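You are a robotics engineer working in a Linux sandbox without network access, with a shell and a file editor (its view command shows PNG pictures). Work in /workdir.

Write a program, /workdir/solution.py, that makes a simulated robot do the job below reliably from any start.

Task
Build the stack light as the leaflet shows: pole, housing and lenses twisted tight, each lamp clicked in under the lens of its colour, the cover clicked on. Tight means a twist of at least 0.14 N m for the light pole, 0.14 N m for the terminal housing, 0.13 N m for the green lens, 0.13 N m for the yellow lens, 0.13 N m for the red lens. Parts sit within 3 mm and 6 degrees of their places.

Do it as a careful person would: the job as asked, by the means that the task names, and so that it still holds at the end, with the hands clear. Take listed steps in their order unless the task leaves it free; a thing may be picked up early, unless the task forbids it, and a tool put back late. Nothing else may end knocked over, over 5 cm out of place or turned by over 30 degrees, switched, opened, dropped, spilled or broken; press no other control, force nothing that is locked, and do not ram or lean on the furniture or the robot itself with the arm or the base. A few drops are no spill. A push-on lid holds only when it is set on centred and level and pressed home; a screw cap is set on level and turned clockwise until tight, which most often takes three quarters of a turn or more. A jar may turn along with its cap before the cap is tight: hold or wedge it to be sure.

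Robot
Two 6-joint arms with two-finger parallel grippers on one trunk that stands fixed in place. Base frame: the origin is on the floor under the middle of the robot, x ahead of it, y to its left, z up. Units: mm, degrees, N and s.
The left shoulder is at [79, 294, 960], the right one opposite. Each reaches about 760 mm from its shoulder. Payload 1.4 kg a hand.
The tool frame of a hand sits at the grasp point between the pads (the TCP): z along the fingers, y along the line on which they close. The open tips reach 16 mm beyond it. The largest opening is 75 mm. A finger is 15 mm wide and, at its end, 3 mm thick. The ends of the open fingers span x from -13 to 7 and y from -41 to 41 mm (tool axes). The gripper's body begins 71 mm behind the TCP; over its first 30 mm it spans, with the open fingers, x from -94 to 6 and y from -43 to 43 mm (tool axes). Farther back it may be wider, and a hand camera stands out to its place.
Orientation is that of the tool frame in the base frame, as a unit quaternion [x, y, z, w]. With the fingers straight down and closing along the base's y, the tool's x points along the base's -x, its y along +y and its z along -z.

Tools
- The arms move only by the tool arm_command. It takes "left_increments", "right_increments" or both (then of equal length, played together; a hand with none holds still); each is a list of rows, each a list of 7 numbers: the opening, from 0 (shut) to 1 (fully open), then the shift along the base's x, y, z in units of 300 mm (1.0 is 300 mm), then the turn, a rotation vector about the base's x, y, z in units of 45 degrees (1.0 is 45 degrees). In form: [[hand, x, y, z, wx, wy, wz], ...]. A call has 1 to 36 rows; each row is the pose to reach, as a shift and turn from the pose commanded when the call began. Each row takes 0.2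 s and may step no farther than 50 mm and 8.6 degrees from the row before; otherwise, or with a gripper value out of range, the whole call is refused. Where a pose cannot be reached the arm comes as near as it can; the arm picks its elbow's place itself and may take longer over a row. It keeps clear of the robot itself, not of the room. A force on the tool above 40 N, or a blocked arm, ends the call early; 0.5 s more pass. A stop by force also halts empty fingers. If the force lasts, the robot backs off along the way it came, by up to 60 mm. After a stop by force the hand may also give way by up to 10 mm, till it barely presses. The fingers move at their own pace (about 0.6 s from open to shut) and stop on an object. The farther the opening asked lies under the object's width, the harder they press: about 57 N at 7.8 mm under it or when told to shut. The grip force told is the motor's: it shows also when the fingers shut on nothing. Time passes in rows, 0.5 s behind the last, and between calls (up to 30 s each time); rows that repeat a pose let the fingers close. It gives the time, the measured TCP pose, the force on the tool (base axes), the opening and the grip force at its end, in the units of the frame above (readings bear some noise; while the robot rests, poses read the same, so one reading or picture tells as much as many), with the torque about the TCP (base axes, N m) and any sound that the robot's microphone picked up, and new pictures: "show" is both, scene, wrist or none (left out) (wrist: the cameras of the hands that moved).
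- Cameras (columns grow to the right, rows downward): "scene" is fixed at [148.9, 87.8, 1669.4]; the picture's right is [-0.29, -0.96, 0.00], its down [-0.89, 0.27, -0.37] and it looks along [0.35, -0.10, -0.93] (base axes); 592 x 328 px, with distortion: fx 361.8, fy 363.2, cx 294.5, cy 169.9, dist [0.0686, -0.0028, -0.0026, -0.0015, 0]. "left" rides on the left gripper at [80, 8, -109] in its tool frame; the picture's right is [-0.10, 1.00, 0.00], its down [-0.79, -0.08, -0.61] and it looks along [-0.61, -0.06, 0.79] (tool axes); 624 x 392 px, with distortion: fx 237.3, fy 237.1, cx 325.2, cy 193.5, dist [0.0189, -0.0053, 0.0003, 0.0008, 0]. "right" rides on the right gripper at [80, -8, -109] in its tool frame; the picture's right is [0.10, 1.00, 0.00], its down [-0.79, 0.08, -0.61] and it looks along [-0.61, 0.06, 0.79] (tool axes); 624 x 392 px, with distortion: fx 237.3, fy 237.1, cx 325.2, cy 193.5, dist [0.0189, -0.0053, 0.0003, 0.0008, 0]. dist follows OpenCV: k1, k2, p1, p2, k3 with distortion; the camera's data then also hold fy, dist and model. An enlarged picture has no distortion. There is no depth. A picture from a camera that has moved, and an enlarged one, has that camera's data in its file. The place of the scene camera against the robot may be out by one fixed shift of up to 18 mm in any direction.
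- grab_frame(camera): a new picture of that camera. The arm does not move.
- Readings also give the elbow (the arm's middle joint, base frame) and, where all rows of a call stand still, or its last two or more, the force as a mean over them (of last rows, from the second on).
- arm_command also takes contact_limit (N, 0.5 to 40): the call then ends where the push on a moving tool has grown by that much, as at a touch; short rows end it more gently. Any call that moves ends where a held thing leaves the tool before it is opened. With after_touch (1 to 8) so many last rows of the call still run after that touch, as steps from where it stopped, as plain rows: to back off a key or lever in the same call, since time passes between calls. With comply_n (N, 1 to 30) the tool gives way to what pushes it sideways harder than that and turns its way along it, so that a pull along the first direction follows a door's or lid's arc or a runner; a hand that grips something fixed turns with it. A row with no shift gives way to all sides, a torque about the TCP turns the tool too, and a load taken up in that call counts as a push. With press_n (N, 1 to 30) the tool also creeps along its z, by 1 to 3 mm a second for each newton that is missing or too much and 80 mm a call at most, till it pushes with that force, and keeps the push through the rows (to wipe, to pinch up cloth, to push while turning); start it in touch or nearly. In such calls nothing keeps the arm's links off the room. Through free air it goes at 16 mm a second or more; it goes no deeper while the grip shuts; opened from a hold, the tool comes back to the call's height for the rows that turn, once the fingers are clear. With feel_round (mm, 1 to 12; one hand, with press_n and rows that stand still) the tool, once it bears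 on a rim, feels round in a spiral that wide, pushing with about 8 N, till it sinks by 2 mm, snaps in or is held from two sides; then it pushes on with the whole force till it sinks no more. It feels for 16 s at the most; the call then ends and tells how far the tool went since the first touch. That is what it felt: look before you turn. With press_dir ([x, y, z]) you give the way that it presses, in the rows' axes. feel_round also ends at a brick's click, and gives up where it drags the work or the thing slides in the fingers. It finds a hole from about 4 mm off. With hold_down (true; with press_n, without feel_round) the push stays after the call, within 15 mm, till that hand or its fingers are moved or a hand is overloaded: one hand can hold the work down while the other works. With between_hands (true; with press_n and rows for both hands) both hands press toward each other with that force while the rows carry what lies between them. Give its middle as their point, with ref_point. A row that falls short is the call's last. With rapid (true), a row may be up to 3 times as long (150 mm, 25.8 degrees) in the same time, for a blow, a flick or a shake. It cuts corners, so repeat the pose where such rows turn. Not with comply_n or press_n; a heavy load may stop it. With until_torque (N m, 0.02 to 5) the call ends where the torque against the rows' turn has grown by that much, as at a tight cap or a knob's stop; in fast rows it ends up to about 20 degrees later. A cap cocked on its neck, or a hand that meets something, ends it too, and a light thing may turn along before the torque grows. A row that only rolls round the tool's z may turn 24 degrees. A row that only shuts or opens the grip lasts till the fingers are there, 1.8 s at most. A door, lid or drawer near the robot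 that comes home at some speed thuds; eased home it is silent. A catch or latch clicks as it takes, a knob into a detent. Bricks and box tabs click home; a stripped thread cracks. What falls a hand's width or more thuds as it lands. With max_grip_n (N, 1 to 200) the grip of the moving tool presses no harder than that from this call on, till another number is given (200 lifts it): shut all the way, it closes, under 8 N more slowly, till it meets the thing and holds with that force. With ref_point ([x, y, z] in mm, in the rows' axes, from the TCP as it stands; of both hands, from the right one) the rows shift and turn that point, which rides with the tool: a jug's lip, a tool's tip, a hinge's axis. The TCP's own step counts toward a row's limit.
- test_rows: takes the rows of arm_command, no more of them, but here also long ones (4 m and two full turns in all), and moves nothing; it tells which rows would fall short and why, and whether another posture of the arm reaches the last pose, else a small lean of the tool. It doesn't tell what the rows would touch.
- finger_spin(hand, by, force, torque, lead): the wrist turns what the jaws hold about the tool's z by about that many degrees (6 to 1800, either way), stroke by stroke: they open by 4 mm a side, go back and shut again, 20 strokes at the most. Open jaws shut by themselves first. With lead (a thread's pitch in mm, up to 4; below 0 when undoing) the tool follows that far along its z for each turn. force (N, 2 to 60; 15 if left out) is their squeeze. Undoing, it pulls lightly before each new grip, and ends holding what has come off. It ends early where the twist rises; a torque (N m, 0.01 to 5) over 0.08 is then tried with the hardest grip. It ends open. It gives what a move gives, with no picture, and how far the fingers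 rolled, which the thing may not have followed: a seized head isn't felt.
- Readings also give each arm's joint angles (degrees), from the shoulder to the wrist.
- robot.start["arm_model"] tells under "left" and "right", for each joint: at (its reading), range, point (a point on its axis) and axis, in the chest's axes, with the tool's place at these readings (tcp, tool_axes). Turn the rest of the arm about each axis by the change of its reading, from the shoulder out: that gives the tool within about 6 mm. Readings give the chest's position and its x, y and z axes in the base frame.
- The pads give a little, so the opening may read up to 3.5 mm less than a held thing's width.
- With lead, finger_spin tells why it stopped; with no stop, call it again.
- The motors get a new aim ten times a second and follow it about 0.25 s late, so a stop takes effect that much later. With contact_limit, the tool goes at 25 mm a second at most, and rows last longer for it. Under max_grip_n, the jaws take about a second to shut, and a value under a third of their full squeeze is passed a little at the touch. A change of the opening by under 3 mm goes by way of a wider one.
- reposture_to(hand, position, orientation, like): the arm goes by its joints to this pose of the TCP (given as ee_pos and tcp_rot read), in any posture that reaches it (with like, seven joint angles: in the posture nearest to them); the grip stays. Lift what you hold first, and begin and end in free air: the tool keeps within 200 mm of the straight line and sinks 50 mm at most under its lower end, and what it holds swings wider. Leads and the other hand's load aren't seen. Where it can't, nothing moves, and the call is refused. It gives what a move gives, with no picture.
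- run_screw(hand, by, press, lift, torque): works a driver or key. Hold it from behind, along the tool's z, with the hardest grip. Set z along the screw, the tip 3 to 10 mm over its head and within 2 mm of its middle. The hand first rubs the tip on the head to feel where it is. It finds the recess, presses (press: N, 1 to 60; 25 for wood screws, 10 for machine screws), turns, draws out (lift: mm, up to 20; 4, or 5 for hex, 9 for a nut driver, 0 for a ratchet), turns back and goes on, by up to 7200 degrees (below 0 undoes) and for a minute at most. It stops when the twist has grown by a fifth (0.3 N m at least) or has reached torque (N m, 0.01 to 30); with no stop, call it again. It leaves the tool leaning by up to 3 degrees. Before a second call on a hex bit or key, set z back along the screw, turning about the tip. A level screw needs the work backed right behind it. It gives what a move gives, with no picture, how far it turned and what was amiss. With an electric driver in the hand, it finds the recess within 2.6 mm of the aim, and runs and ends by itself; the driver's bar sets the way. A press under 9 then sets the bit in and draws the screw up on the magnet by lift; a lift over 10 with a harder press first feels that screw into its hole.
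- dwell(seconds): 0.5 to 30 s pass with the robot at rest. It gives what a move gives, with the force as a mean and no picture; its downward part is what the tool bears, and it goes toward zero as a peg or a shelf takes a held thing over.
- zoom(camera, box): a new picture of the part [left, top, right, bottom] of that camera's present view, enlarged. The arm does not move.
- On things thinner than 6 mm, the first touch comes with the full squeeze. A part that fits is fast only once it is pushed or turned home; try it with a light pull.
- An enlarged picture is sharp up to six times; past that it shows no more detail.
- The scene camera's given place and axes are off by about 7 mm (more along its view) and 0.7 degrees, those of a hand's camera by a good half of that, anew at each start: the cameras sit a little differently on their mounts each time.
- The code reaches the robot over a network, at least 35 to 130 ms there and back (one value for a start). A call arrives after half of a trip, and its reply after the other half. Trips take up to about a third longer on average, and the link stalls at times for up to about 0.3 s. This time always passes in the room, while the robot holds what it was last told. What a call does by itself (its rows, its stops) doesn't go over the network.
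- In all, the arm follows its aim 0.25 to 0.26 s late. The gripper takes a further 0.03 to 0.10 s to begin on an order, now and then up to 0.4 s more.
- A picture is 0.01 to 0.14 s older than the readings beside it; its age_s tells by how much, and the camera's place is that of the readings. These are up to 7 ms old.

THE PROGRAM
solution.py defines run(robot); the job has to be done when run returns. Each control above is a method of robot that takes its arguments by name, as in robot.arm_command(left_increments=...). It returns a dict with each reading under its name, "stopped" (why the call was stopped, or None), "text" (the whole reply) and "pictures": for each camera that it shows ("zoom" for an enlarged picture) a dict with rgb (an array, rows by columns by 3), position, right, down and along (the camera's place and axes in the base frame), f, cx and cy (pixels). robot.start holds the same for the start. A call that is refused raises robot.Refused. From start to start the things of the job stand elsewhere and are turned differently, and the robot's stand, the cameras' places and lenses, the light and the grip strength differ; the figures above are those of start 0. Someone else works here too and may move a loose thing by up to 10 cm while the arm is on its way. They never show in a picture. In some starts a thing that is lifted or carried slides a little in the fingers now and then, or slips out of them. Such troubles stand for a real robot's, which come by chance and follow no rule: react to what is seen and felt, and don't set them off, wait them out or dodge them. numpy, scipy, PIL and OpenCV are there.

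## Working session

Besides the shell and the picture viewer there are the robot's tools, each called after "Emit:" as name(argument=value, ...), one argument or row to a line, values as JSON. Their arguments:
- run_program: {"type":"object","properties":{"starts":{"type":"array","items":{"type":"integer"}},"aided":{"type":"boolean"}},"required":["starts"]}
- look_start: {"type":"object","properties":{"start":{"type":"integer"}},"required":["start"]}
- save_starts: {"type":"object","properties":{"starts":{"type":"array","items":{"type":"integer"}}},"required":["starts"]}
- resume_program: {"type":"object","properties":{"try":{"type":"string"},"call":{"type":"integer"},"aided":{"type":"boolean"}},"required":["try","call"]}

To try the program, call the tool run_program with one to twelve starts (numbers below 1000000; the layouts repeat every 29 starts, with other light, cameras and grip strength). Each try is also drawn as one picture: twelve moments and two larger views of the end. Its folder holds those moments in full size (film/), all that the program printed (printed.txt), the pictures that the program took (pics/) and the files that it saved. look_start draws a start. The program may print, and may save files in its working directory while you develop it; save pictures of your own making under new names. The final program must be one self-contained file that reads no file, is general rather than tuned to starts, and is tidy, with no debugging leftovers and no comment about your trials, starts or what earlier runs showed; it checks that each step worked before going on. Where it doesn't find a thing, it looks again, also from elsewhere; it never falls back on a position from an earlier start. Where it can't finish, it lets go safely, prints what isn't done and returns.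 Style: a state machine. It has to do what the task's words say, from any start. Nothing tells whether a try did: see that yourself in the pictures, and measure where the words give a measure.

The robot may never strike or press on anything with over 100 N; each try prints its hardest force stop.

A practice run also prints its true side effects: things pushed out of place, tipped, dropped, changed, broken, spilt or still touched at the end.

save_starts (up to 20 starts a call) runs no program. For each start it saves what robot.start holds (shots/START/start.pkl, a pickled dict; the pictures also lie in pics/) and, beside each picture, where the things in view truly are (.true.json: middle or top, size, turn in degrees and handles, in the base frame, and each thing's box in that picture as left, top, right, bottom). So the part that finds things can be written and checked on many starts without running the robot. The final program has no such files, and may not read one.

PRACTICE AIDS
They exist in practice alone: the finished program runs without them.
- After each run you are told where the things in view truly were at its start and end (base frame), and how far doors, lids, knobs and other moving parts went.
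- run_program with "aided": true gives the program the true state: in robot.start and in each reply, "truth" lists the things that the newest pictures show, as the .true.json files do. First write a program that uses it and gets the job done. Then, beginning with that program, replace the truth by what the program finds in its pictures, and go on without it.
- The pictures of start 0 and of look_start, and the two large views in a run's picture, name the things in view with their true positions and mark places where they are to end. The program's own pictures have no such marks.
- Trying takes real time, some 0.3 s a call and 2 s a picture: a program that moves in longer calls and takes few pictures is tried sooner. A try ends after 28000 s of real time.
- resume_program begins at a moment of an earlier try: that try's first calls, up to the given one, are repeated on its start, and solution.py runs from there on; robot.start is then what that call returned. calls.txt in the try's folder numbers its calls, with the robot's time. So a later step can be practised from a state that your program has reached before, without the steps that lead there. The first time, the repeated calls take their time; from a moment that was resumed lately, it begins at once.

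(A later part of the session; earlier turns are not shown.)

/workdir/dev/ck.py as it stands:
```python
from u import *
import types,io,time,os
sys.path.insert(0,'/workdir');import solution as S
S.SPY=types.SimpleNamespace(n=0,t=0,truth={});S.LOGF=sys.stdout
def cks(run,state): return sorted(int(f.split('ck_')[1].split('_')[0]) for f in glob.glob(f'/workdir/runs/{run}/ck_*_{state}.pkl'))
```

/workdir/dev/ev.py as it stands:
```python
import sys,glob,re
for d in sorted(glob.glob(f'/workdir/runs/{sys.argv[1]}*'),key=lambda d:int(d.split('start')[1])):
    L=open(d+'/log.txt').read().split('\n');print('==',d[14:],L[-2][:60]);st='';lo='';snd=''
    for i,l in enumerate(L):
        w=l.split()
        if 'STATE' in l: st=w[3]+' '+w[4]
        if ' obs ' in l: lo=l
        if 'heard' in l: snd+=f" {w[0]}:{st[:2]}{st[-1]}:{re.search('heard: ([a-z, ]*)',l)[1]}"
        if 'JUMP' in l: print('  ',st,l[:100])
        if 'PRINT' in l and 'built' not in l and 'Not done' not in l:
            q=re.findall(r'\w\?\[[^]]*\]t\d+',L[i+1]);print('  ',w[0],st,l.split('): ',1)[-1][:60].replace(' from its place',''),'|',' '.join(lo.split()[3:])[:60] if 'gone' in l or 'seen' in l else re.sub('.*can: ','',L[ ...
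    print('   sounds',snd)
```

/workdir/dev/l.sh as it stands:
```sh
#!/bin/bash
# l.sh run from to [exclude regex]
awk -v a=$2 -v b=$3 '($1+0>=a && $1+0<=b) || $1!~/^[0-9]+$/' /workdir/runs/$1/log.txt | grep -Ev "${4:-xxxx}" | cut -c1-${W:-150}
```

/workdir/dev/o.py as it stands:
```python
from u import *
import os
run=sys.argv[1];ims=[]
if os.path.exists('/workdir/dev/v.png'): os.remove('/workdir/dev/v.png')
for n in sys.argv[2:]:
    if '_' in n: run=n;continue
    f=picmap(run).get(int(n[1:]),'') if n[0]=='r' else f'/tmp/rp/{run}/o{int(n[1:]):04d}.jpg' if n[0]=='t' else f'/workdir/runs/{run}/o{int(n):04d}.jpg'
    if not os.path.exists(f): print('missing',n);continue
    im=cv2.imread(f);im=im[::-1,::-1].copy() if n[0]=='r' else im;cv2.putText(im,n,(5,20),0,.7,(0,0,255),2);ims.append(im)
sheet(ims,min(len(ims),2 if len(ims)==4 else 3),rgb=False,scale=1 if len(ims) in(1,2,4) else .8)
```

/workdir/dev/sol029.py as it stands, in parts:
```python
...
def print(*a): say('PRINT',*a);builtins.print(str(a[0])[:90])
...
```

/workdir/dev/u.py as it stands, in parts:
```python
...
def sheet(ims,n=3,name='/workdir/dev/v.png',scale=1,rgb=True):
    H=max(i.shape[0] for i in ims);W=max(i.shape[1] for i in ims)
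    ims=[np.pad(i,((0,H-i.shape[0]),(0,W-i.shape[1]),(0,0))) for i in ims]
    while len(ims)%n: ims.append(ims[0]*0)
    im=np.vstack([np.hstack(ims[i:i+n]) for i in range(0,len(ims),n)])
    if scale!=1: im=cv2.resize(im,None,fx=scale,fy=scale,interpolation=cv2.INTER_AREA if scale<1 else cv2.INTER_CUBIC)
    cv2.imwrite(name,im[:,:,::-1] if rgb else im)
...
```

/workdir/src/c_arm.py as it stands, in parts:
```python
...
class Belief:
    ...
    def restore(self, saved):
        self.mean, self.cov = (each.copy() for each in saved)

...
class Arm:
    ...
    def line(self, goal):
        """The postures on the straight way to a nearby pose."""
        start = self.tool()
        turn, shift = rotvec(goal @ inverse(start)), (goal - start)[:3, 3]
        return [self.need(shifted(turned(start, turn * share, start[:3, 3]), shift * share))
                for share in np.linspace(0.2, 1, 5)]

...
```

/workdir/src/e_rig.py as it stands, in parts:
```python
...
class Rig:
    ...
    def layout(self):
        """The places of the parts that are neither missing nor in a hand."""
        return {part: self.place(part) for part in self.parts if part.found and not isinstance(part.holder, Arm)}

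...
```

Emit:
run_program(
  starts=[212,213,214,215,216,217,218,219,220,221,222,223],
)

```text
start 212: the program ran to its end; ended at 1545 s after 735 calls; force stops 0; side effects: none; picture: runs/029_start212/film.png
truly, at the start (base frame, mm): light foot middle [321.0, 136.0, 754.0], turned -28.0 degrees; light pole middle [414.0, 68.0, 769.0], turned 36.0 degrees; terminal housing middle [366.0, -34.0, 760.0], turned 145.0 degrees; green lamp insert middle [421.0, -199.0, 757.0], turned 71.0 degrees; green lens middle [453.0, -4.0, 766.0], turned 24.0 degrees; yellow lamp insert middle [515.0, -117.0, 757.0], turned 145.0 degrees; yellow lens middle [473.0, 104.0, 766.0], turned 114.0 degrees; red lamp insert middle [559.0, -119.0, 757.0], turned 132.0 degrees; red lens middle [696.0, -51.0, 766.0], turned 97.0 degrees; top cover middle [569.0, 46.0, 747.0], turned 114.0 degrees; guard post middle [222.0, 249.0, 755.0], turned -45.0 degrees; guard post middle [169.0, 292.0, 755.0], turned -45.0 degrees; lamp holder middle [488.0, -184.0, 747.0], turned -45.0 degrees; stack light leaflet middle [716.0, 166.0, 873.0], turned -44.0 degrees
truly, at the end (base frame, mm): light foot middle [320.0, 130.0, 754.0], turned -125.0 degrees; terminal housing middle [320.0, 130.0, 830.0], turned 68.0 degrees; green lens middle [320.0, 130.0, 871.0], turned -135.0 degrees; yellow lens middle [320.0, 130.0, 917.0], turned -22.0 degrees; red lens middle [320.0, 130.0, 963.0], turned -34.0 degrees; top cover middle [320.0, 130.0, 991.0], turned 108.0 degrees; guard post middle [222.0, 249.0, 755.0], turned -45.0 degrees; guard post middle [169.0, 292.0, 755.0], turned -45.0 degrees; lamp holder middle [488.0, -184.0, 747.0], turned -45.0 degrees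; bench guard leaflet middle [180.0, 731.0, 873.0], turned -45.0 degrees
The stack light is built.

start 213: the program ran to its end; ended at 1585 s after 759 calls; force stops 0; side effects: none; picture: runs/029_start213/film.png
truly, at the start (base frame, mm): light foot middle [482.0, -27.0, 754.0], turned 52.0 degrees; light pole middle [620.0, 30.0, 769.0], turned 176.0 degrees; terminal housing middle [446.0, 218.0, 760.0], turned 177.0 degrees; green lamp insert middle [352.0, 36.0, 757.0], turned 122.0 degrees; green lens middle [366.0, -60.0, 766.0], turned -89.0 degrees; yellow lamp insert middle [412.0, 98.0, 757.0], turned -66.0 degrees; yellow lens middle [220.0, 7.0, 766.0], turned 78.0 degrees; red lamp insert middle [673.0, -215.0, 757.0], turned 2.0 degrees; red lens middle [656.0, -125.0, 766.0], turned -60.0 degrees; top cover middle [539.0, 95.0, 747.0], turned 101.0 degrees; guard post middle [222.0, 249.0, 755.0], turned -45.0 degrees; lamp holder middle [488.0, -184.0, 747.0], turned -45.0 degrees; stack light leaflet middle [775.0, 137.0, 873.0], turned -43.0 degrees
truly, at the end (base frame, mm): light foot middle [311.0, 147.0, 754.0], turned -59.0 degrees; light pole middle [311.0, 147.0, 790.0], turned 54.0 degrees; terminal housing middle [311.0, 147.0, 830.0], turned 65.0 degrees; green lens middle [311.0, 147.0, 871.0], turned 118.0 degrees; yellow lens middle [311.0, 147.0, 917.0], turned -138.0 degrees; red lens middle [311.0, 147.0, 963.0], turned -148.0 degrees; top cover middle [311.0, 147.0, 991.0], turned 94.0 degrees; lamp holder middle [488.0, -184.0, 747.0], turned -45.0 degrees
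twist (light pole): the green lens is gone from its place
The stack light is built.

start 214: the program ran to its end; ended at 1496 s after 748 calls; force stops 0; side effects: none; picture: runs/029_start214/film.png
truly, at the start (base frame, mm): light foot middle [445.0, -4.0, 754.0], turned -144.0 degrees; light pole middle [286.0, -112.0, 769.0], turned 138.0 degrees; terminal housing middle [422.0, 119.0, 760.0], turned 70.0 degrees; green lamp insert middle [613.0, -6.0, 757.0], turned -128.0 degrees; green lens middle [746.0, -255.0, 766.0], turned -101.0 degrees; yellow lamp insert middle [588.0, -318.0, 757.0], turned -159.0 degrees; yellow lens middle [659.0, -85.0, 766.0], turned 179.0 degrees; red lamp insert middle [511.0, 50.0, 757.0], turned 176.0 degrees; red lens middle [331.0, -66.0, 766.0], turned -129.0 degrees; top cover middle [299.0, 69.0, 747.0], turned -70.0 degrees; guard post middle [257.0, 213.0, 755.0], turned -45.0 degrees; guard post middle [205.0, 257.0, 755.0], turned -45.0 degrees; lamp holder middle [523.0, -219.0, 747.0], turned -45.0 degrees; guard post middle [152.0, 301.0, 755.0], turned -45.0 degrees
truly, at the end (base frame, mm): light foot middle [375.0, 187.0, 754.0], turned 125.0 degrees; light pole middle [375.0, 187.0, 790.0], turned 141.0 degrees; terminal housing middle [375.0, 187.0, 830.0], turned -15.0 degrees; green lens middle [375.0, 187.0, 871.0], turned 170.0 degrees; yellow lens middle [375.0, 187.0, 917.0], turned 77.0 degrees; red lens middle [375.0, 187.0, 963.0], turned 150.0 degrees; top cover middle [375.0, 187.0, 991.0], turned -34.0 degrees; guard post middle [205.0, 257.0, 755.0], turned -45.0 degrees; guard post middle [257.0, 213.0, 755.0], turned -45.0 degrees; guard post middle [152.0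, 301.0, 755.0], turned -45.0 degrees; lamp holder middle [523.0, -219.0, 747.0], turned -45.0 degrees; bench guard leaflet middle [215.0, 696.0, 873.0], turned -45.0 degrees; stack light leaflet middle [674.0, 256.0, 873.0], turned -41.0 degrees
The stack light is built.

start 215: the program ran to its end; ended at 1599 s after 779 calls; force stops 0; side effects: none; picture: runs/029_start215/film.png
truly, at the start (base frame, mm): light foot middle [512.0, 51.0, 754.0], turned -173.0 degrees; light pole middle [355.0, -70.0, 769.0], turned -132.0 degrees; terminal housing middle [409.0, 182.0, 760.0], turned 180.0 degrees; green lamp insert middle [477.0, 158.0, 757.0], turned -125.0 degrees; green lens middle [667.0, -75.0, 766.0], turned 147.0 degrees; yellow lamp insert middle [627.0, -188.0, 757.0], turned -111.0 degrees; yellow lens middle [459.0, 260.0, 766.0], turned 65.0 degrees; red lamp insert middle [489.0, 200.0, 757.0], turned 82.0 degrees; red lens middle [651.0, 104.0, 766.0], turned 72.0 degrees; top cover middle [336.0, 73.0, 747.0], turned -42.0 degrees; guard post middle [117.0, 407.0, 755.0], turned -45.0 degrees; guard post middle [169.0, 363.0, 755.0], turned -45.0 degrees; guard post middle [222.0, 319.0, 755.0], turned -45.0 degrees; lamp holder middle [488.0, -113.0, 747.0], turned -45.0 degrees; bench guard leaflet middle [180.0, 802.0, 873.0], turned -45.0 degrees; guard foot middle [-10.0, 612.0, 753.0], turned -45.0 degrees
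truly, at the end (base frame, mm): light foot middle [346.0, 291.0, 754.0], turned 108.0 degrees; light pole middle [346.0, 291.0, 790.0], turned 171.0 degrees; terminal housing middle [346.0, 291.0, 830.0], turned 103.0 degrees; green lens middle [346.0, 291.0, 871.0], turned 37.0 degrees; yellow lens middle [346.0, 291.0, 917.0], turned -93.0 degrees; red lens middle [346.0, 291.0, 963.0], turned -26.0 degrees; top cover middle [346.0, 291.0, 991.0], turned -5.0 degrees; guard post middle [169.0, 363.0, 755.0], turned -45.0 degrees; guard post middle [117.0, 407.0, 755.0], turned -45.0 degrees; lamp holder middle [488.0, -113.0, 747.0], turned -45.0 degrees
The stack light is built.

start 216: the program ran to its end; ended at 2486 s after 1019 calls; force stops 0; side effects: light housing on the floor; picture: runs/029_start216/film.png
truly, at the start (base frame, mm): light foot middle [515.0, 75.0, 754.0], turned 98.0 degrees; light pole middle [278.0, -68.0, 769.0], turned -95.0 degrees; terminal housing middle [400.0, -28.0, 760.0], turned -57.0 degrees; green lamp insert middle [468.0, -54.0, 757.0], turned 15.0 degrees; green lens middle [332.0, 138.0, 766.0], turned 178.0 degrees; yellow lamp insert middle [531.0, -133.0, 757.0], turned 47.0 degrees; yellow lens middle [443.0, 179.0, 766.0], turned -176.0 degrees; red lamp insert middle [639.0, -168.0, 757.0], turned -49.0 degrees; red lens middle [559.0, -77.0, 766.0], turned -29.0 degrees; top cover middle [384.0, 306.0, 747.0], turned 136.0 degrees; guard post middle [222.0, 249.0, 755.0], turned -45.0 degrees; guard post middle [169.0, 292.0, 755.0], turned -45.0 degrees; lamp holder middle [488.0, -184.0, 747.0], turned -45.0 degrees; guard post middle [117.0, 336.0, 755.0], turned -45.0 degrees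; stack light leaflet middle [693.0, 243.0, 873.0], turned -49.0 degrees
truly, at the end (base frame, mm): light foot middle [316.0, 130.0, 754.0], turned 78.0 degrees; light pole middle [316.0, 130.0, 790.0], turned -82.0 degrees; terminal housing middle [524.0, -555.0, 25.0], turned -140.0 degrees; green lamp insert middle [468.0, -54.0, 757.0], turned 15.0 degrees; green lens middle [362.0, -142.0, 766.0], turned 141.0 degrees; yellow lamp insert middle [531.0, -133.0, 757.0], turned 47.0 degrees; yellow lens middle [443.0, 179.0, 766.0], turned -176.0 degrees; red lamp insert middle [639.0, -168.0, 757.0], turned -49.0 degrees; red lens middle [559.0, -77.0, 766.0], turned -29.0 degrees; top cover middle [384.0, 306.0, 747.0], turned 136.0 degrees; guard post middle [222.0, 249.0, 755.0], turned -45.0 degrees; guard post middle [169.0, 292.0, 755.0], turned -45.0 degrees; guard post middle [117.0, 336.0, 755.0], turned -45.0 degrees; lamp holder middle [488.0, -184.0, 747.0], turned -45.0 degrees
set_on (terminal housing): stopped in row 9 (left hand): the held thing left the tool; the
search (terminal housing): a part was not found
search (terminal housing): a part was not found
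search (terminal housing): a part was not found
search (terminal housing): a part was not found
search (terminal housing): a part was not found
search (terminal housing): a part was not found
search (terminal housing): a part was not found
search (terminal housing): a part was not found
search (terminal housing): a part was not found
search (terminal housing): a part was not found
search (terminal housing): a part was not found
search (terminal housing): a part was not found
search (terminal housing): a part was not found
search (terminal housing): a part was not found
search (terminal housing): a part was not found
search (terminal housing): a part was not found
search (terminal housing): a part was not found
search (terminal housing): a part was not found
search (terminal housing): a part was not found
search (terminal housing): a part was not found
search (terminal housing): a part was not found
search (terminal housing): a part was not found
search (terminal housing): a part was not found
Not done: terminal housing, green lamp, green lens, yellow lamp, yellow lens, red lamp, re

start 217: the program ran to its end; ended at 1501 s after 734 calls; force stops 0; side effects: none; picture: runs/029_start217/film.png
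truly, at the start (base frame, mm): light foot middle [479.0, -92.0, 754.0], turned 30.0 degrees; light pole middle [457.0, 73.0, 769.0], turned 93.0 degrees; terminal housing middle [329.0, 182.0, 760.0], turned 160.0 degrees; green lamp insert middle [530.0, -6.0, 757.0], turned 80.0 degrees; green lens middle [606.0, -3.0, 766.0], turned 156.0 degrees; yellow lamp insert middle [347.0, -24.0, 757.0], turned 105.0 degrees; yellow lens middle [544.0, 187.0, 766.0], turned -131.0 degrees; red lamp insert middle [369.0, 26.0, 757.0], turned -179.0 degrees; red lens middle [482.0, -259.0, 766.0], turned -84.0 degrees; top cover middle [631.0, 116.0, 747.0], turned -86.0 degrees; lamp holder middle [365.0, -125.0, 747.0], turned -90.0 degrees; cross rail middle [330.0, 660.0, 755.0], turned -91.0 degrees; guard post middle [470.0, 505.0, 755.0], turned -90.0 degrees; guard post middle [476.0, 437.0, 755.0], turned -90.0 degrees; guard post middle [482.0, 369.0, 755.0], turned -90.0 degrees; cross rail middle [405.0, 660.0, 755.0], turned -91.0 degrees
truly, at the end (base frame, mm): light foot middle [342.0, -290.0, 754.0], turned -87.0 degrees; light pole middle [342.0, -290.0, 790.0], turned -41.0 degrees; terminal housing middle [342.0, -290.0, 830.0], turned 9.0 degrees; green lens middle [342.0, -290.0, 871.0], turned -34.0 degrees; yellow lens middle [342.0, -290.0, 917.0], turned 32.0 degrees; red lens middle [342.0, -290.0, 963.0], turned -177.0 degrees; top cover middle [342.0, -290.0, 991.0], turned -148.0 degrees; guard post middle [482.0, 369.0, 755.0], turned -90.0 degrees; guard post middle [476.0, 437.0, 755.0], turned -90.0 degrees; guard post middle [470.0, 505.0, 755.0], turned -90.0 degrees; lamp holder middle [365.0, -125.0, 747.0], turned -90.0 degrees
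The stack light is built.

start 218: the program ran to its end; ended at 1408 s after 674 calls; force stops 0; side effects: none; picture: runs/029_start218/film.png
truly, at the start (base frame, mm): light foot middle [506.0, -36.0, 754.0], turned -96.0 degrees; light pole middle [393.0, 126.0, 769.0], turned -140.0 degrees; terminal housing middle [476.0, 248.0, 760.0], turned -57.0 degrees; green lamp insert middle [428.0, -110.0, 757.0], turned -74.0 degrees; green lens middle [463.0, -261.0, 766.0], turned -48.0 degrees; yellow lamp insert middle [686.0, -291.0, 757.0], turned 172.0 degrees; yellow lens middle [373.0, 7.0, 766.0], turned -128.0 degrees; red lamp insert middle [323.0, 127.0, 757.0], turned -140.0 degrees; red lens middle [668.0, -186.0, 766.0], turned 18.0 degrees; top cover middle [430.0, 174.0, 747.0], turned 61.0 degrees; guard post middle [257.0, 213.0, 755.0], turned -45.0 degrees; lamp holder middle [523.0, -219.0, 747.0], turned -45.0 degrees; guard post middle [205.0, 257.0, 755.0], turned -45.0 degrees; guard post middle [152.0, 301.0, 755.0], turned -45.0 degrees
truly, at the end (base frame, mm): light foot middle [333.0, -95.0, 754.0], turned 161.0 degrees; light pole middle [333.0, -95.0, 790.0], turned 96.0 degrees; terminal housing middle [333.0, -95.0, 830.0], turned 160.0 degrees; green lens middle [333.0, -95.0, 871.0], turned 169.0 degrees; yellow lens middle [333.0, -95.0, 917.0], turned 97.0 degrees; red lens middle [333.0, -95.0, 963.0], turned -70.0 degrees; top cover middle [333.0, -95.0, 991.0], turned 47.0 degrees; guard post middle [205.0, 257.0, 755.0], turned -45.0 degrees; guard post middle [257.0, 213.0, 755.0], turned -45.0 degrees; guard post middle [152.0, 301.0, 755.0], turned -45.0 degrees; lamp holder middle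 [523.0, -219.0, 747.0], turned -45.0 degrees; bench guard leaflet middle [215.0, 696.0, 873.0], turned -45.0 degrees
The stack light is built.

start 219: the program ran to its end; ended at 166 s after 76 calls; force stops 0; side effects: none; picture: runs/029_start219/film.png
truly, at the start (base frame, mm): light foot middle [420.0, 27.0, 754.0], turned 124.0 degrees; light pole middle [221.0, 76.0, 769.0], turned 171.0 degrees; terminal housing middle [502.0, 96.0, 760.0], turned 63.0 degrees; green lamp insert middle [405.0, -119.0, 757.0], turned 158.0 degrees; green lens middle [751.0, -116.0, 766.0], turned 32.0 degrees; yellow lamp insert middle [592.0, -123.0, 757.0], turned 76.0 degrees; yellow lens middle [315.0, -82.0, 766.0], turned -13.0 degrees; red lamp insert middle [636.0, -110.0, 757.0], turned 33.0 degrees; red lens middle [550.0, -7.0, 766.0], turned -77.0 degrees; top cover middle [314.0, 151.0, 747.0], turned -86.0 degrees; lamp holder middle [488.0, -184.0, 747.0], turned -45.0 degrees; guard post middle [222.0, 249.0, 755.0], turned -45.0 degrees; guard post middle [169.0, 292.0, 755.0], turned -45.0 degrees; guard post middle [117.0, 336.0, 755.0], turned -45.0 degrees; stack light leaflet middle [695.0, 212.0, 873.0], turned -52.0 degrees
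truly, at the end (base frame, mm): light foot middle [356.0, 241.0, 754.0], turned 150.0 degrees; light pole middle [221.0, 76.0, 769.0], turned 171.0 degrees; terminal housing middle [502.0, 96.0, 760.0], turned 63.0 degrees; green lamp insert middle [405.0, -119.0, 757.0], turned 158.0 degrees; green lens middle [751.0, -116.0, 766.0], turned 32.0 degrees; yellow lamp insert middle [592.0, -123.0, 757.0], turned 76.0 degrees; yellow lens middle [315.0, -82.0, 766.0], turned -13.0 degrees; red lamp insert middle [636.0, -110.0, 757.0], turned 33.0 degrees; red lens middle [550.0, -7.0, 766.0], turned -77.0 degrees; top cover middle [359.0, 46.0, 747.0], turned -24.0 degrees; guard post middle [222.0, 249.0, 755.0], turned -45.0 degrees; guard post middle [169.0, 292.0, 755.0], turned -45.0 degrees; guard post middle [117.0, 336.0, 755.0], turned -45.0 degrees; lamp holder middle [488.0, -184.0, 747.0], turned -45.0 degrees
fetch (light pole): no hand can get at it
fetch (light pole): no hand can get at it
fetch (light pole): no hand can get at it
fetch (light pole): no hand can get at it
fetch (light pole): no hand can get at it
fetch (light pole): no hand can get at it
fetch (light pole): no hand can get at it
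fetch (light pole): no hand can get at it
fetch (light pole): no hand can get at it
fetch (light pole): no hand can get at it
fetch (light pole): no hand can get at it
fetch (light pole): no hand can get at it
fetch (light pole): no hand can get at it
fetch (light pole): no hand can get at it
fetch (light pole): no hand can get at it
fetch (light pole): no hand can get at it
fetch (light pole): no hand can get at it
fetch (light pole): no hand can get at it
fetch (light pole): no hand can get at it
fetch (light pole): no hand can get at it
fetch (light pole): no hand can get at it
fetch (light pole): no hand can get at it
fetch (light pole): no hand can get at it
Not done: light pole, terminal housing, green lamp, green lens, yellow lamp, yellow lens,

start 220: the program ran to its end; ended at 1458 s after 713 calls; force stops 0; side effects: none; picture: runs/029_start220/film.png
truly, at the start (base frame, mm): light foot middle [534.0, 46.0, 754.0], turned 135.0 degrees; light pole middle [604.0, 92.0, 769.0], turned -50.0 degrees; terminal housing middle [480.0, 191.0, 760.0], turned -52.0 degrees; green lamp insert middle [446.0, -117.0, 757.0], turned -10.0 degrees; green lens middle [617.0, -8.0, 766.0], turned -37.0 degrees; yellow lamp insert middle [308.0, 45.0, 757.0], turned -94.0 degrees; yellow lens middle [382.0, 174.0, 766.0], turned 87.0 degrees; red lamp insert middle [479.0, 102.0, 757.0], turned -68.0 degrees; red lens middle [570.0, 176.0, 766.0], turned 54.0 degrees; top cover middle [339.0, 328.0, 747.0], turned 152.0 degrees; guard post middle [152.0, 442.0, 755.0], turned -45.0 degrees; guard post middle [205.0, 398.0, 755.0], turned -45.0 degrees; guard post middle [257.0, 355.0, 755.0], turned -45.0 degrees; guard foot middle [25.0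, 647.0, 753.0], turned -45.0 degrees; lamp holder middle [523.0, -78.0, 747.0], turned -45.0 degrees; bench guard leaflet middle [215.0, 837.0, 873.0], turned -45.0 degrees
truly, at the end (base frame, mm): light foot middle [295.0, 129.0, 754.0], turned 8.0 degrees; light pole middle [295.0, 129.0, 790.0], turned 162.0 degrees; terminal housing middle [295.0, 129.0, 830.0], turned -167.0 degrees; green lens middle [295.0, 129.0, 871.0], turned 151.0 degrees; yellow lens middle [295.0, 129.0, 917.0], turned -67.0 degrees; red lens middle [295.0, 129.0, 963.0], turned -83.0 degrees; top cover middle [295.0, 129.0, 991.0], turned 110.0 degrees; guard post middle [257.0, 355.0, 755.0], turned -45.0 degrees; stack light leaflet middle [695.0, 344.0, 873.0], turned -34.0 degrees
pick (light foot): the light foot is gone from its place
The stack light is built.

start 221: the program ran to its end; ended at 1340 s after 680 calls; force stops 0; side effects: none; picture: runs/029_start221/film.png
truly, at the start (base frame, mm): light foot middle [472.0, 106.0, 754.0], turned -8.0 degrees; light pole middle [375.0, -152.0, 769.0], turned -82.0 degrees; terminal housing middle [292.0, 61.0, 760.0], turned -130.0 degrees; green lamp insert middle [606.0, -17.0, 757.0], turned -11.0 degrees; green lens middle [401.0, 8.0, 766.0], turned -136.0 degrees; yellow lamp insert middle [542.0, -105.0, 757.0], turned 35.0 degrees; yellow lens middle [456.0, -63.0, 766.0], turned -131.0 degrees; red lamp insert middle [637.0, 7.0, 757.0], turned 19.0 degrees; red lens middle [530.0, 1.0, 766.0], turned 49.0 degrees; top cover middle [387.0, 200.0, 747.0], turned -160.0 degrees; guard post middle [186.0, 284.0, 755.0], turned -45.0 degrees; stack light leaflet middle [543.0, 304.0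, 873.0], turned -47.0 degrees; guard post middle [134.0, 328.0, 755.0], turned -45.0 degrees; lamp holder middle [453.0, -149.0, 747.0], turned -45.0 degrees
truly, at the end (base frame, mm): light foot middle [323.0, -81.0, 754.0], turned -115.0 degrees; light pole middle [323.0, -81.0, 790.0], turned -170.0 degrees; terminal housing middle [323.0, -81.0, 830.0], turned 118.0 degrees; green lens middle [323.0, -81.0, 871.0], turned 82.0 degrees; yellow lens middle [323.0, -81.0, 917.0], turned 100.0 degrees; red lens middle [323.0, -81.0, 963.0], turned -59.0 degrees; top cover middle [323.0, -81.0, 991.0], turned -177.0 degrees; stack light leaflet middle [543.0, 304.0, 873.0], turned -47.0 degrees; guard post middle [186.0, 284.0, 755.0], turned -45.0 degrees; guard post middle [134.0, 328.0, 755.0], turned -45.0 degrees; lamp holder middle [453.0, -149.0, 747.0], turned -45.0 degrees
The stack light is built.

start 222: the program ran to its end; ended at 1313 s after 655 calls; force stops 0; side effects: none; picture: runs/029_start222/film.png
truly, at the start (base frame, mm): light foot middle [593.0, 49.0, 754.0], turned -55.0 degrees; light pole middle [484.0, 65.0, 769.0], turned -46.0 degrees; terminal housing middle [398.0, -93.0, 760.0], turned -30.0 degrees; green lamp insert middle [380.0, -23.0, 757.0], turned -19.0 degrees; green lens middle [556.0, -144.0, 766.0], turned 147.0 degrees; yellow lamp insert middle [558.0, -37.0, 757.0], turned 81.0 degrees; yellow lens middle [380.0, 181.0, 766.0], turned 151.0 degrees; red lamp insert middle [505.0, -114.0, 757.0], turned -157.0 degrees; red lens middle [439.0, 109.0, 766.0], turned -147.0 degrees; top cover middle [467.0, 0.0, 747.0], turned 130.0 degrees; guard post middle [222.0, 249.0, 755.0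], turned -45.0 degrees; lamp holder middle [488.0, -184.0, 747.0], turned -45.0 degrees; guard post middle [169.0, 292.0, 755.0], turned -45.0 degrees; guard post middle [117.0, 336.0, 755.0], turned -45.0 degrees; stack light leaflet middle [646.0, 287.0, 873.0], turned -43.0 degrees
truly, at the end (base frame, mm): light foot middle [300.0, 113.0, 754.0], turned 167.0 degrees; light pole middle [300.0, 113.0, 790.0], turned -178.0 degrees; terminal housing middle [300.0, 113.0, 830.0], turned -114.0 degrees; green lens middle [300.0, 113.0, 871.0], turned 16.0 degrees; yellow lens middle [300.0, 113.0, 917.0], turned 5.0 degrees; red lens middle [300.0, 113.0, 963.0], turned 87.0 degrees; top cover middle [129.0, 37.0, 747.0], turned -53.0 degrees; guard post middle [222.0, 249.0, 755.0], turned -45.0 degrees; guard post middle [169.0, 292.0, 755.0], turned -45.0 degrees; guard post middle [117.0, 336.0, 755.0], turned -45.0 degrees; lamp holder middle [488.0, -184.0, 747.0], turned -45.0 degrees; stack light leaflet middle [646.0, 287.0, 873.0], turned -43.0 degrees
The stack light is built.

start 223: the program ran to its end; ended at 1669 s after 825 calls; force stops 0; side effects: none; picture: runs/029_start223/film.png
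truly, at the start (base frame, mm): light foot middle [533.0, 51.0, 754.0], turned -132.0 degrees; light pole middle [398.0, 199.0, 769.0], turned 8.0 degrees; terminal housing middle [559.0, 186.0, 760.0], turned -153.0 degrees; green lamp insert middle [677.0, -92.0, 757.0], turned -158.0 degrees; green lens middle [441.0, -249.0, 766.0], turned 169.0 degrees; yellow lamp insert middle [604.0, -62.0, 757.0], turned 145.0 degrees; yellow lens middle [540.0, 294.0, 766.0], turned 13.0 degrees; red lamp insert middle [524.0, -125.0, 757.0], turned -75.0 degrees; red lens middle [688.0, 11.0, 766.0], turned 17.0 degrees; top cover middle [659.0, 180.0, 747.0], turned -102.0 degrees; lamp holder middle [465.0, -125.0, 747.0], turned -90.0 degrees; guard post middle [582.0, 369.0, 755.0], turned -90.0 degrees; guard post middle [576.0, 437.0, 755.0], turned -90.0 degrees; guard post middle [570.0, 505.0, 755.0], turned -90.0 degrees
truly, at the end (base frame, mm): light foot middle [428.0, -377.0, 754.0], turned 63.0 degrees; light pole middle [428.0, -377.0, 790.0], turned -177.0 degrees; terminal housing middle [428.0, -377.0, 830.0], turned 32.0 degrees; green lens middle [428.0, -377.0, 871.0], turned -14.0 degrees; yellow lens middle [428.0, -377.0, 917.0], turned 73.0 degrees; red lens middle [428.0, -377.0, 963.0], turned 111.0 degrees; top cover middle [428.0, -377.0, 991.0], turned 178.0 degrees; guard post middle [582.0, 369.0, 755.0], turned -90.0 degrees; guard post middle [576.0, 437.0, 755.0], turned -90.0 degrees; lamp holder middle [465.0, -125.0, 747.0], turned -90.0 degrees; guard post middle [570.0, 505.0, 755.0], turned -90.0 degrees; cross rail middle [430.0, 660.0, 755.0], turned -91.0 degrees
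pick (green lens): the green lens is gone from its place
The stack light is built.
```

```bash
cd /workdir/dev && python3 ev.py 029 | grep -v "not found\|can get at" | cut -c1-200; W=170 ./l.sh 029_start222 636 660; python3 o.py 029_start222 640 641 645 646 648 649 653 654
```

```text
== 029_start212 735 1545s real 1877.3 cpu 102.42
   sounds  343:seg:snap 470:sey:snap 600:ser:snap 728:seC:snap
== 029_start213 759 1585s real 1896.63 cpu 113.44
   92 twist P the green lens is gone | right x1.0 F0.93 P0.86 H1.00 g0.97 G0.00 y0.56 Y0.87 C1.00
   sounds  384:seg:snap 478:pry:snap 618:ser:snap 752:seC:snap
== 029_start214 748 1496s real 1829.29 cpu 100.46
   set_on C 741 1477s JUMP top cover 0.72 0.97 [ 6.95 -0.11 15.15 -0.    0.    0.  ]
   sounds  353:prg:snap 516:pry:snap 648:ser:snap 742:prC:snap
== 029_start215 779 1599s real 1898.38 cpu 95.32
   sounds  359:seg:snap 536:pry:snap 650:prr:snap 773:prC:snap
== 029_start216 1019 2486s real 2670.08 cpu 487.92
   222 set_on H stopped in row 9 (left hand): the held thing left the tool;  | 
   sounds  220:seH:thud
== 029_start217 734 1501s real 1813.84 cpu 94.68
   set_on y 478 1003s JUMP yellow lamp 0.6 0.77 [-1.15 -0.   -2.72 -0.    0.    0.  ]
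   set_on y 479 1003s JUMP yellow lamp 0.31 0.71 [ 1.84  0.    1.39  0.01 -0.01 -0.01]
   sounds  373:seg:snap 480:pry:snap 592:ser:snap 727:seC:snap
== 029_start218 674 1408s real 1758.22 cpu 93.59
   sounds  352:seg:snap 447:sey:snap 557:ser:snap 667:seC:snap
== 029_start219 76 166s real 271.66 cpu 37.84
   sounds 
== 029_start220 713 1458s real 1794.77 cpu 109.23
   34 pick F the light foot is gone | left x1.7 F0.02 P0.89 G0.97 R0.74
   sounds  379:seg:snap 493:sey:snap 587:ser:snap 707:prC:snap
== 029_start221 680 1340s real 1678.5 cpu 102.39
   sounds  370:prg:snap 469:sey:snap 559:prr:snap 674:prC:snap
== 029_start222 655 1313s real 1689.19 cpu 111.73
   set_on C 636 1258s JUMP top cover 0.77 1.0 [14.89 -0.01 29.66 -0.01 -0.    0.  ]
   set_on C 638 1264s JUMP top cover 0.07 0.59 [12.92  0.37 23.56 -0.02 -0.    0.01]
   set_on C 638 1264s JUMP top cover 0.59 1.0 [12.23  0.04 25.31 -0.01 -0.    0.  ]
   set_on C 642 1273s JUMP top cover 0.0 0.6 [ 8.07 -0.12 10.15 -0.01  0.    0.  ]
   set_on C 643 1273s JUMP top cover 0.05 0.5 [14.84 -0.03 31.05 -0.03 -0.    0.02]
   press C 648 1294s JUMP top cover 0.0 0.62 [ 3.09  0.96  7.51  0.24  0.04 -0.16]
   sounds  339:seg:snap 462:pry:snap 554:ser:snap 651:prC:thud
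== 029_start223 825 1669s real 1960.36 cpu 113.91
   set_on P 99 218s JUMP light pole 0.62 0.9 [-1.15  0.07  0.87  0.03 -0.   -0.02]
   set_on P 118 261s JUMP light pole 0.13 0.7 [ 0.1  -0.01  1.78 -0.   -0.03  0.  ]
   set_down H 239 504s JUMP terminal housing 0.19 0.97 [ 5.56 -0.15 15.6   0.09  0.01 -0.04]
   455 pick G the green lens is gone | right x1.0 F1.00 P0.97 H0.95 g0.75 G0.00 r1.00 R1.00 C1.00
   press C 823 1660s JUMP top cover 0.25 1.0 [-0.02 -0.01  0.23  0.   -0.   -0.  ]
   sounds  448:prg:snap 548:sey:snap 652:ser:snap 818:seC:snap
636 1258s obs right x4.5 Y0.77 R0.94 C0.77
636 1258s obs right x4.5 Y0.77 R0.94 C0.76
636 1258s obs right x4.5 Y0.77 R0.94 C0.76
636 1258s obs right x4.5 Y0.82 R0.90 C0.07
636 1258s obs right x4.5 Y0.78 R0.89 C1.00
636 1258s JUMP top cover 0.77 1.0 [14.89 -0.01 29.66 -0.01 -0.    0.  ]
636 1258s obs right x4.5 Y0.77 R0.88 C0.52
636 1258s gauge C [ -0.06   0.31 -14.53] [ 0.28 -0.34] None
637 1264s settle l [ 0.04  0.05 -0.09 -0.22  0.11  0.13] [ 0.98 -0.8   0.55] 2.5 [4.85 6.01 1.02] -0.2
638 1264s obs left x1.8 G0.86 Y0.99 R0.97 C0.07
638 1264s obs left x1.8 G0.86 Y1.00 R0.97 C0.06
638 1264s obs left x1.8 G0.86 Y0.99 R0.97 C0.09
638 1264s obs left x1.8 G0.92 Y0.99 R0.88 C0.59
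638 1264s JUMP top cover 0.07 0.59 [12.92  0.37 23.56 -0.02 -0.    0.01]
638 1264s obs left x1.8 G0.92 Y0.99 R0.90 C1.00
638 1264s JUMP top cover 0.59 1.0 [12.23  0.04 25.31 -0.01 -0.    0.  ]
638 1264s obs left x1.8 G0.92 Y0.99 R0.90 C1.00
639 1264s obs right x6.0 Y0.92 R0.96 C0.15
639 1264s obs right x6.0 Y0.90 R0.98 C0.02
639 1264s obs right x6.0 Y0.92 R0.95 C0.11
639 1264s obs right x6.0 Y0.92 R0.95 C0.04
639 1264s obs right x6.0 Y0.97 R0.96 C0.00
639 1264s obs right x6.0 Y0.97 R0.95 C0.00
639 1264s gauge C [  0.53  -0.8  -15.14] [-0.98  0.72] None
639 1264s trim [ 0.   -4.17  0.   -0.08  0.13  0.  ]
640 1271s entered [0.3  0.41]
642 1273s obs left x2.1 Y1.00 R0.98 C0.00
642 1273s obs left x2.1 Y0.98 R0.87 C0.60
642 1273s JUMP top cover 0.0 0.6 [ 8.07 -0.12 10.15 -0.01  0.    0.  ]
642 1273s obs left x2.1 Y0.98 R0.88 C0.47
642 1273s obs left x2.1 Y0.98 R0.90
642 1273s obs left x2.1 Y0.98 R0.90
642 1273s obs left x2.1 Y0.98 R0.90
643 1273s obs right x5.9 Y0.83 R0.93 C0.05
643 1273s obs right x5.9 Y0.83 R0.98 C0.02
643 1273s obs right x5.9 Y0.84 R0.98 C0.01
643 1273s obs right x5.9 Y0.81 R0.94 C0.01
643 1273s obs right x5.9 Y0.83 R0.94 C0.04
643 1273s obs right x5.9 Y0.93 R0.94 C0.50
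643 1273s JUMP top cover 0.05 0.5 [14.84 -0.03 31.05 -0.03 -0.    0.02]
643 1273s gauge C [ -0.27   0.21 -47.83] [ 1.95 -1.48] None
643 1273s STATE press C  
648 1294s obs left x4.1 F0.99 H0.77 G0.97 Y1.00 R1.00 C0.00
648 1294s obs left x4.1 F0.99 H0.80 G0.97 Y1.00 R1.00 C0.62
648 1294s JUMP top cover 0.0 0.62 [ 3.09  0.96  7.51  0.24  0.04 -0.16]
648 1294s obs left x4.1 F0.99 H0.80 G0.97 Y1.00 R1.00 C0.63
648 1294s obs left x4.1 F0.99 H0.80 G0.97 Y1.00 R1.00 C0.06
648 1294s obs left x4.1 F0.99 H0.87 G0.98 Y1.00 R1.00 C0.00
648 1294s obs left x4.1 F0.99 H0.87 G0.98 Y1.00 R1.00 C0.65
649 1294s obs right x5.9 Y0.99 R1.00 C0.00
649 1294s obs right x5.9 Y0.99 R1.00 C0.00
649 1294s obs right x5.9 Y0.99 R1.00 C0.00
649 1294s obs right x5.9 Y0.99 R1.00 C0.00
649 1294s obs right x5.9 Y0.99 R1.00 C0.00
649 1294s obs right x5.9 Y0.99 R1.00
649 1294s gauge C [-42.5   34.45 -96.6 ] [1.15 1.82] None
651 1302s REPLY ['heard: thud']
653 1304s obs right x5.6 Y0.84 R0.93 C0.01
653 1304s obs right x5.6 Y0.79 R0.96 C0.09
653 1304s STATE plan C  
653 1304s STATE finish C  
653 1304s PRINT The stack light is built.
655 1313s real 1689.19 cpu 111.73
missing 640
missing 641
missing 645
missing 646
missing 654
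```

View /workdir/dev/v.png

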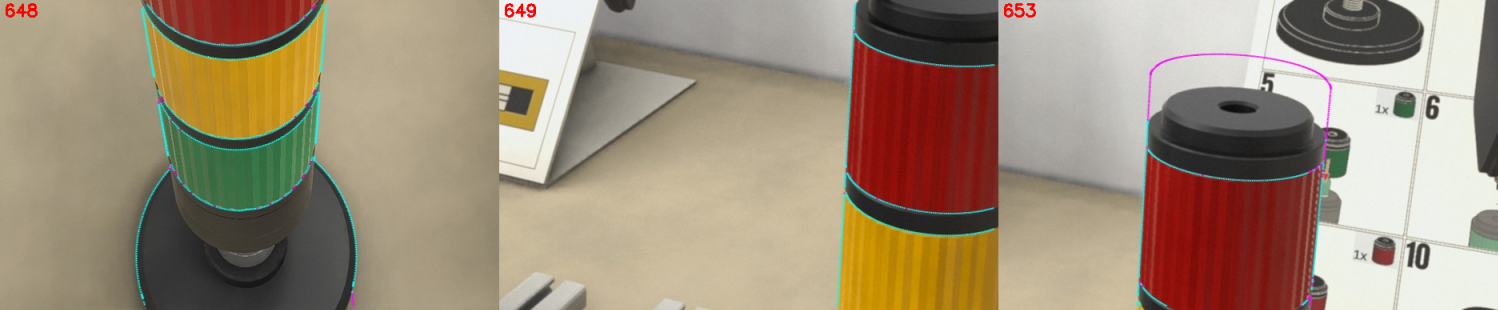

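```bash
cd /workdir/dev && cat > t30.py <<'P'
from ck import *
run=sys.argv[1];n=cks(run,'fetch')[int(sys.argv[2])]
job,st=S.restore(run,n,'fetch');rig,pl=job.rig,job.planner;sp=pl.space
im=np.uint8(255-np.clip(sp.heights*1.5,0,200));im=cv2.resize(np.dstack([im]*3),None,fx=5,fy=5,interpolation=0)
f=lambda p:tuple(int(v) for v in np.array(p[:2])-sp.LOW)
for p,(b,a) in rig.layout().items(): cv2.circle(im,f(b),int(p.radius),(255,0,0),2);print(p.name,b)
cv2.line(im,f([180,-900]),f([180,900]),(0,0,255))
for a in rig.arms: cv2.circle(im,f(a.chain.base),75,(0,0,255))
im=im[400:1400,300:1200].transpose(1,0,2)[::-1,::-1].copy()
sc=cv2.imread(glob.glob(f'/workdir/runs/{run}/film/*')[0])
sheet([im,cv2.resize(cv2.imread(sorted(glob.glob(f'/workdir/runs/{run}/film/*'))[-1])[:,:,::-1],None,fx=1.4,fy=1.4)],2,scale=.8)
P
python3 t30.py 029_start219 -1; ls ../runs/029_start219/film
```

```text
light foot [359.03 239.95 739.99]
light pole [753.99   1.65 740.  ]
terminal housing [503.99  93.46 739.96]
green lamp [ 405.74 -122.18  740.12]
green lens [ 752.49 -119.91  739.97]
yellow lamp [ 593.86 -126.29  740.03]
yellow lens [315.84 -83.39 739.94]
red lamp [ 637.82 -113.95  740.03]
red lens [551.82  -9.74 739.96]
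top cover [360.26  44.3  740.  ]
00_0s.png
01_15s.png
02_29s.png
03_36s.png
04_50s.png
05_83s.png
06_95s.png
07_109s.png
08_128s.png
09_135s.png
10_152s.png
11_166s.png
```

View /workdir/dev/v.png

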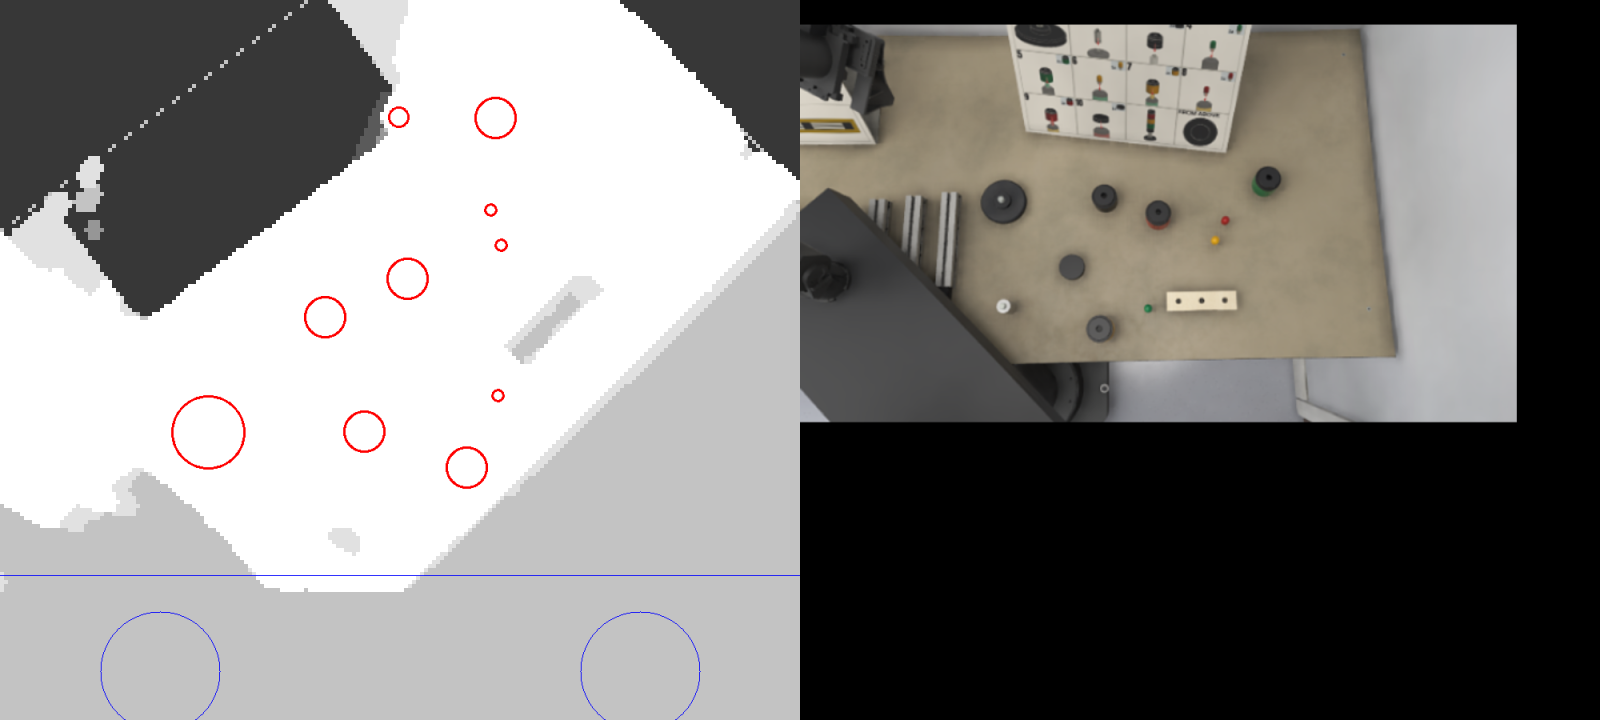

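```bash
cd /workdir/dev && W=150 ./l.sh 029_start219 0 33 | head -32; python3 - <<'P'
import glob,re,collections,numpy as np
S=collections.defaultdict(list)
for f in sorted(glob.glob('/workdir/runs/02[5-9]_*/log.txt')):
    sc=collections.defaultdict(list);cl={}
    for l in open(f):
        w=l.split()
        if 'STATE plan' in l: break
        if w[2]=='claim': cl[w[3]]=(int(w[4]),float(w[5]))
        if w[2]=='obs':
            for x in w[5:]: sc[x[0]].append(float(x[1:]))
    for p in cl: S[p].append((cl[p][1],cl[p][0],round(float(np.median(sc[p])),2),sorted(sc[p])[-2],f.split('/')[3][9:]))
for p in S: print(p,sorted(S[p])[:3],'| lowest median',sorted(S[p],key=lambda x:x[2])[:2])
P
```

```text
0 0s STATE survey F  
30 56s claim y 12 5.06 [ 594.21 -125.55  757.  ] [0. 0. 1.]
30 56s claim g 13 4.75 [ 402.03 -121.47  757.  ] [0. 0. 1.]
30 56s claim H 13 4.62 [528.94  98.58 760.  ] [0. 0. 1.]
30 56s claim F 11 3.96 [418.27  25.96 754.5 ] [0. 0. 1.]
30 56s claim R 9 3.29 [565.18  -9.5  766.  ] [0. 0. 1.]
30 56s claim C 8 3.29 [314.04 150.26 747.5 ] [0. 0. 1.]
30 56s claim G 8 2.99 [ 750.29 -121.68  766.  ] [0. 0. 1.]
30 56s claim Y 7 2.8 [316.25 -81.26 766.  ] [0. 0. 1.]
30 56s claim r 12 2.55 [ 682.28 -122.29  757.  ] [0. 0. 1.]
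30 56s claim P 7 0.8 [752.79  15.13 769.5 ] [0. 0. 1.]
30 56s obs left x1.0 F1.00 H1.00 g0.96 Y0.98 R1.00 C0.98
30 56s obs right x1.0 F1.00 P0.82 H1.00 g1.00 G1.00 y0.57 Y1.00 r1.00 C1.00
30 56s obs left x1.0 F1.00 P0.20 H0.97 g1.00 Y0.84 R1.00 C1.00
30 56s obs left x1.0 F0.98 P0.22 H1.00 g1.00 G0.97 y0.95 Y0.90 r1.00 R1.00
30 56s obs left x1.0 F0.98 P0.21 H1.00 g1.00 G1.00 y0.74 Y0.85 r1.00 R1.00
30 56s obs left x1.0 F1.00 P0.13 H1.00 g0.96 Y0.97 C0.94
30 56s obs left x1.0 F0.97 H1.00 g1.00 G1.00 y0.91 Y0.97 r1.00 R1.00 C0.96
30 56s obs left x1.0 F0.99 H1.00 g1.00 G1.00 y1.00 Y0.98 r1.00 R0.96 C1.00
30 56s obs left x1.0 F1.00 P0.17 H0.99 G0.98 y0.96 r1.00 R0.99
30 56s obs right x1.0 F1.00 P0.40 H1.00 g1.00 G1.00 y0.89 Y1.00 r1.00 C1.00
30 56s obs right x1.0 F1.00 P0.37 H1.00 g1.00 G0.97 y0.74 r1.00 R0.99
30 56s obs right x1.0 F1.00 P0.18 H1.00 G0.97 y0.96 r1.00 R1.00 C1.00
30 56s obs right x1.0 F0.99 P0.30 H1.00 g1.00 G0.98 y0.74 Y0.99 r0.95 C1.00
30 56s obs right x1.0 F0.98 H1.00 g1.00 G0.95 y0.90 Y0.99 r1.00 R1.00 C1.00
30 56s obs right x1.0 F1.00 H1.00 g1.00 G0.95 Y0.98 R1.00
30 56s obs right x1.0 P0.49 G0.98 y0.72 r1.00 R1.00
30 56s STATE plan F  
30 56s STATE fetch F  
30 56s STATE pick F F left t25>25 [360. 240. 740.   0.   0.   1.] 
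32 83s obs left x1.0 F0.95 P0.17 H0.98 g1.00 G0.97 y0.90 Y0.85 r1.00 R0.99
33 83s obs left x1.7 F0.93 P0.19 H0.91 g1.00 G1.00 y1.00 Y0.89 r1.00 R0.98
C [(1.46, 5, 1.0, 1.0, '210'), (1.56, 4, 0.98, 1.0, '23'), (1.64, 2, 0.95, 1.0, '0')] | lowest median [(1.64, 2, 0.95, 1.0, '0'), (1.56, 4, 0.98, 1.0, '23')]
P [(0.8, 7, 0.22, 0.49, '219'), (0.85, 2, 0.87, 0.9, '16'), (1.0, 2, 0.15, 0.98, '0')] | lowest median [(1.0, 2, 0.15, 0.98, '0'), (0.8, 7, 0.22, 0.49, '219')]
g [(1.43, 2, 1.0, 1.0, '0'), (2.38, 7, 1.0, 1.0, '221'), (2.95, 9, 1.0, 1.0, '105')] | lowest median [(1.43, 2, 1.0, 1.0, '0'), (4.32, 10, 1.0, 1.0, '11')]
H [(1.0, 2, 0.7, 1.0, '0'), (1.9, 5, 1.0, 1.0, '203'), (2.2, 5, 0.96, 0.99, '105')] | lowest median [(1.0, 2, 0.7, 1.0, '0'), (2.2, 5, 0.96, 0.99, '105')]
y [(3.61, 10, 0.82, 1.0, '204'), (3.76, 7, 0.87, 0.96, '17'), (3.79, 7, 0.89, 0.94, '220')] | lowest median [(5.07, 14, 0.72, 0.96, '216'), (4.33, 8, 0.76, 0.95, '27')]
F [(1.62, 11, 0.96, 1.0, '17'), (1.63, 13, 1.0, 1.0, '221'), (1.65, 10, 0.92, 1.0, '108')] | lowest median [(1.65, 10, 0.92, 1.0, '108'), (3.0, 13, 0.93, 1.0, '27')]
Y [(0.94, 4, 0.98, 1.0, '202'), (1.06, 4, 0.99, 1.0, '213'), (1.3, 3, 1.0, 1.0, '24')] | lowest median [(3.15, 11, 0.95, 1.0, '214'), (2.5, 10, 0.96, 1.0, '208')]
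r [(1.06, 3, 1.0, 1.0, '108'), (1.92, 4, 1.0, 1.0, '105'), (2.34, 11, 0.96, 1.0, '208')] | lowest median [(2.34, 11, 0.96, 1.0, '208'), (3.33, 9, 1.0, 1.0, '11')]
G [(1.33, 6, 0.97, 0.99, '101'), (1.36, 7, 0.97, 1.0, '217'), (1.85, 9, 0.99, 1.0, '17')] | lowest median [(2.29, 6, 0.96, 1.0, '15'), (3.74, 12, 0.96, 1.0, '22')]
R [(1.23, 9, 1.0, 1.0, '221'), (1.31, 6, 0.95, 1.0, '212'), (1.35, 9, 1.0, 1.0, '204')] | lowest median [(1.95, 6, 0.93, 0.96, '202'), (1.81, 5, 0.94, 1.0, '223')]
```

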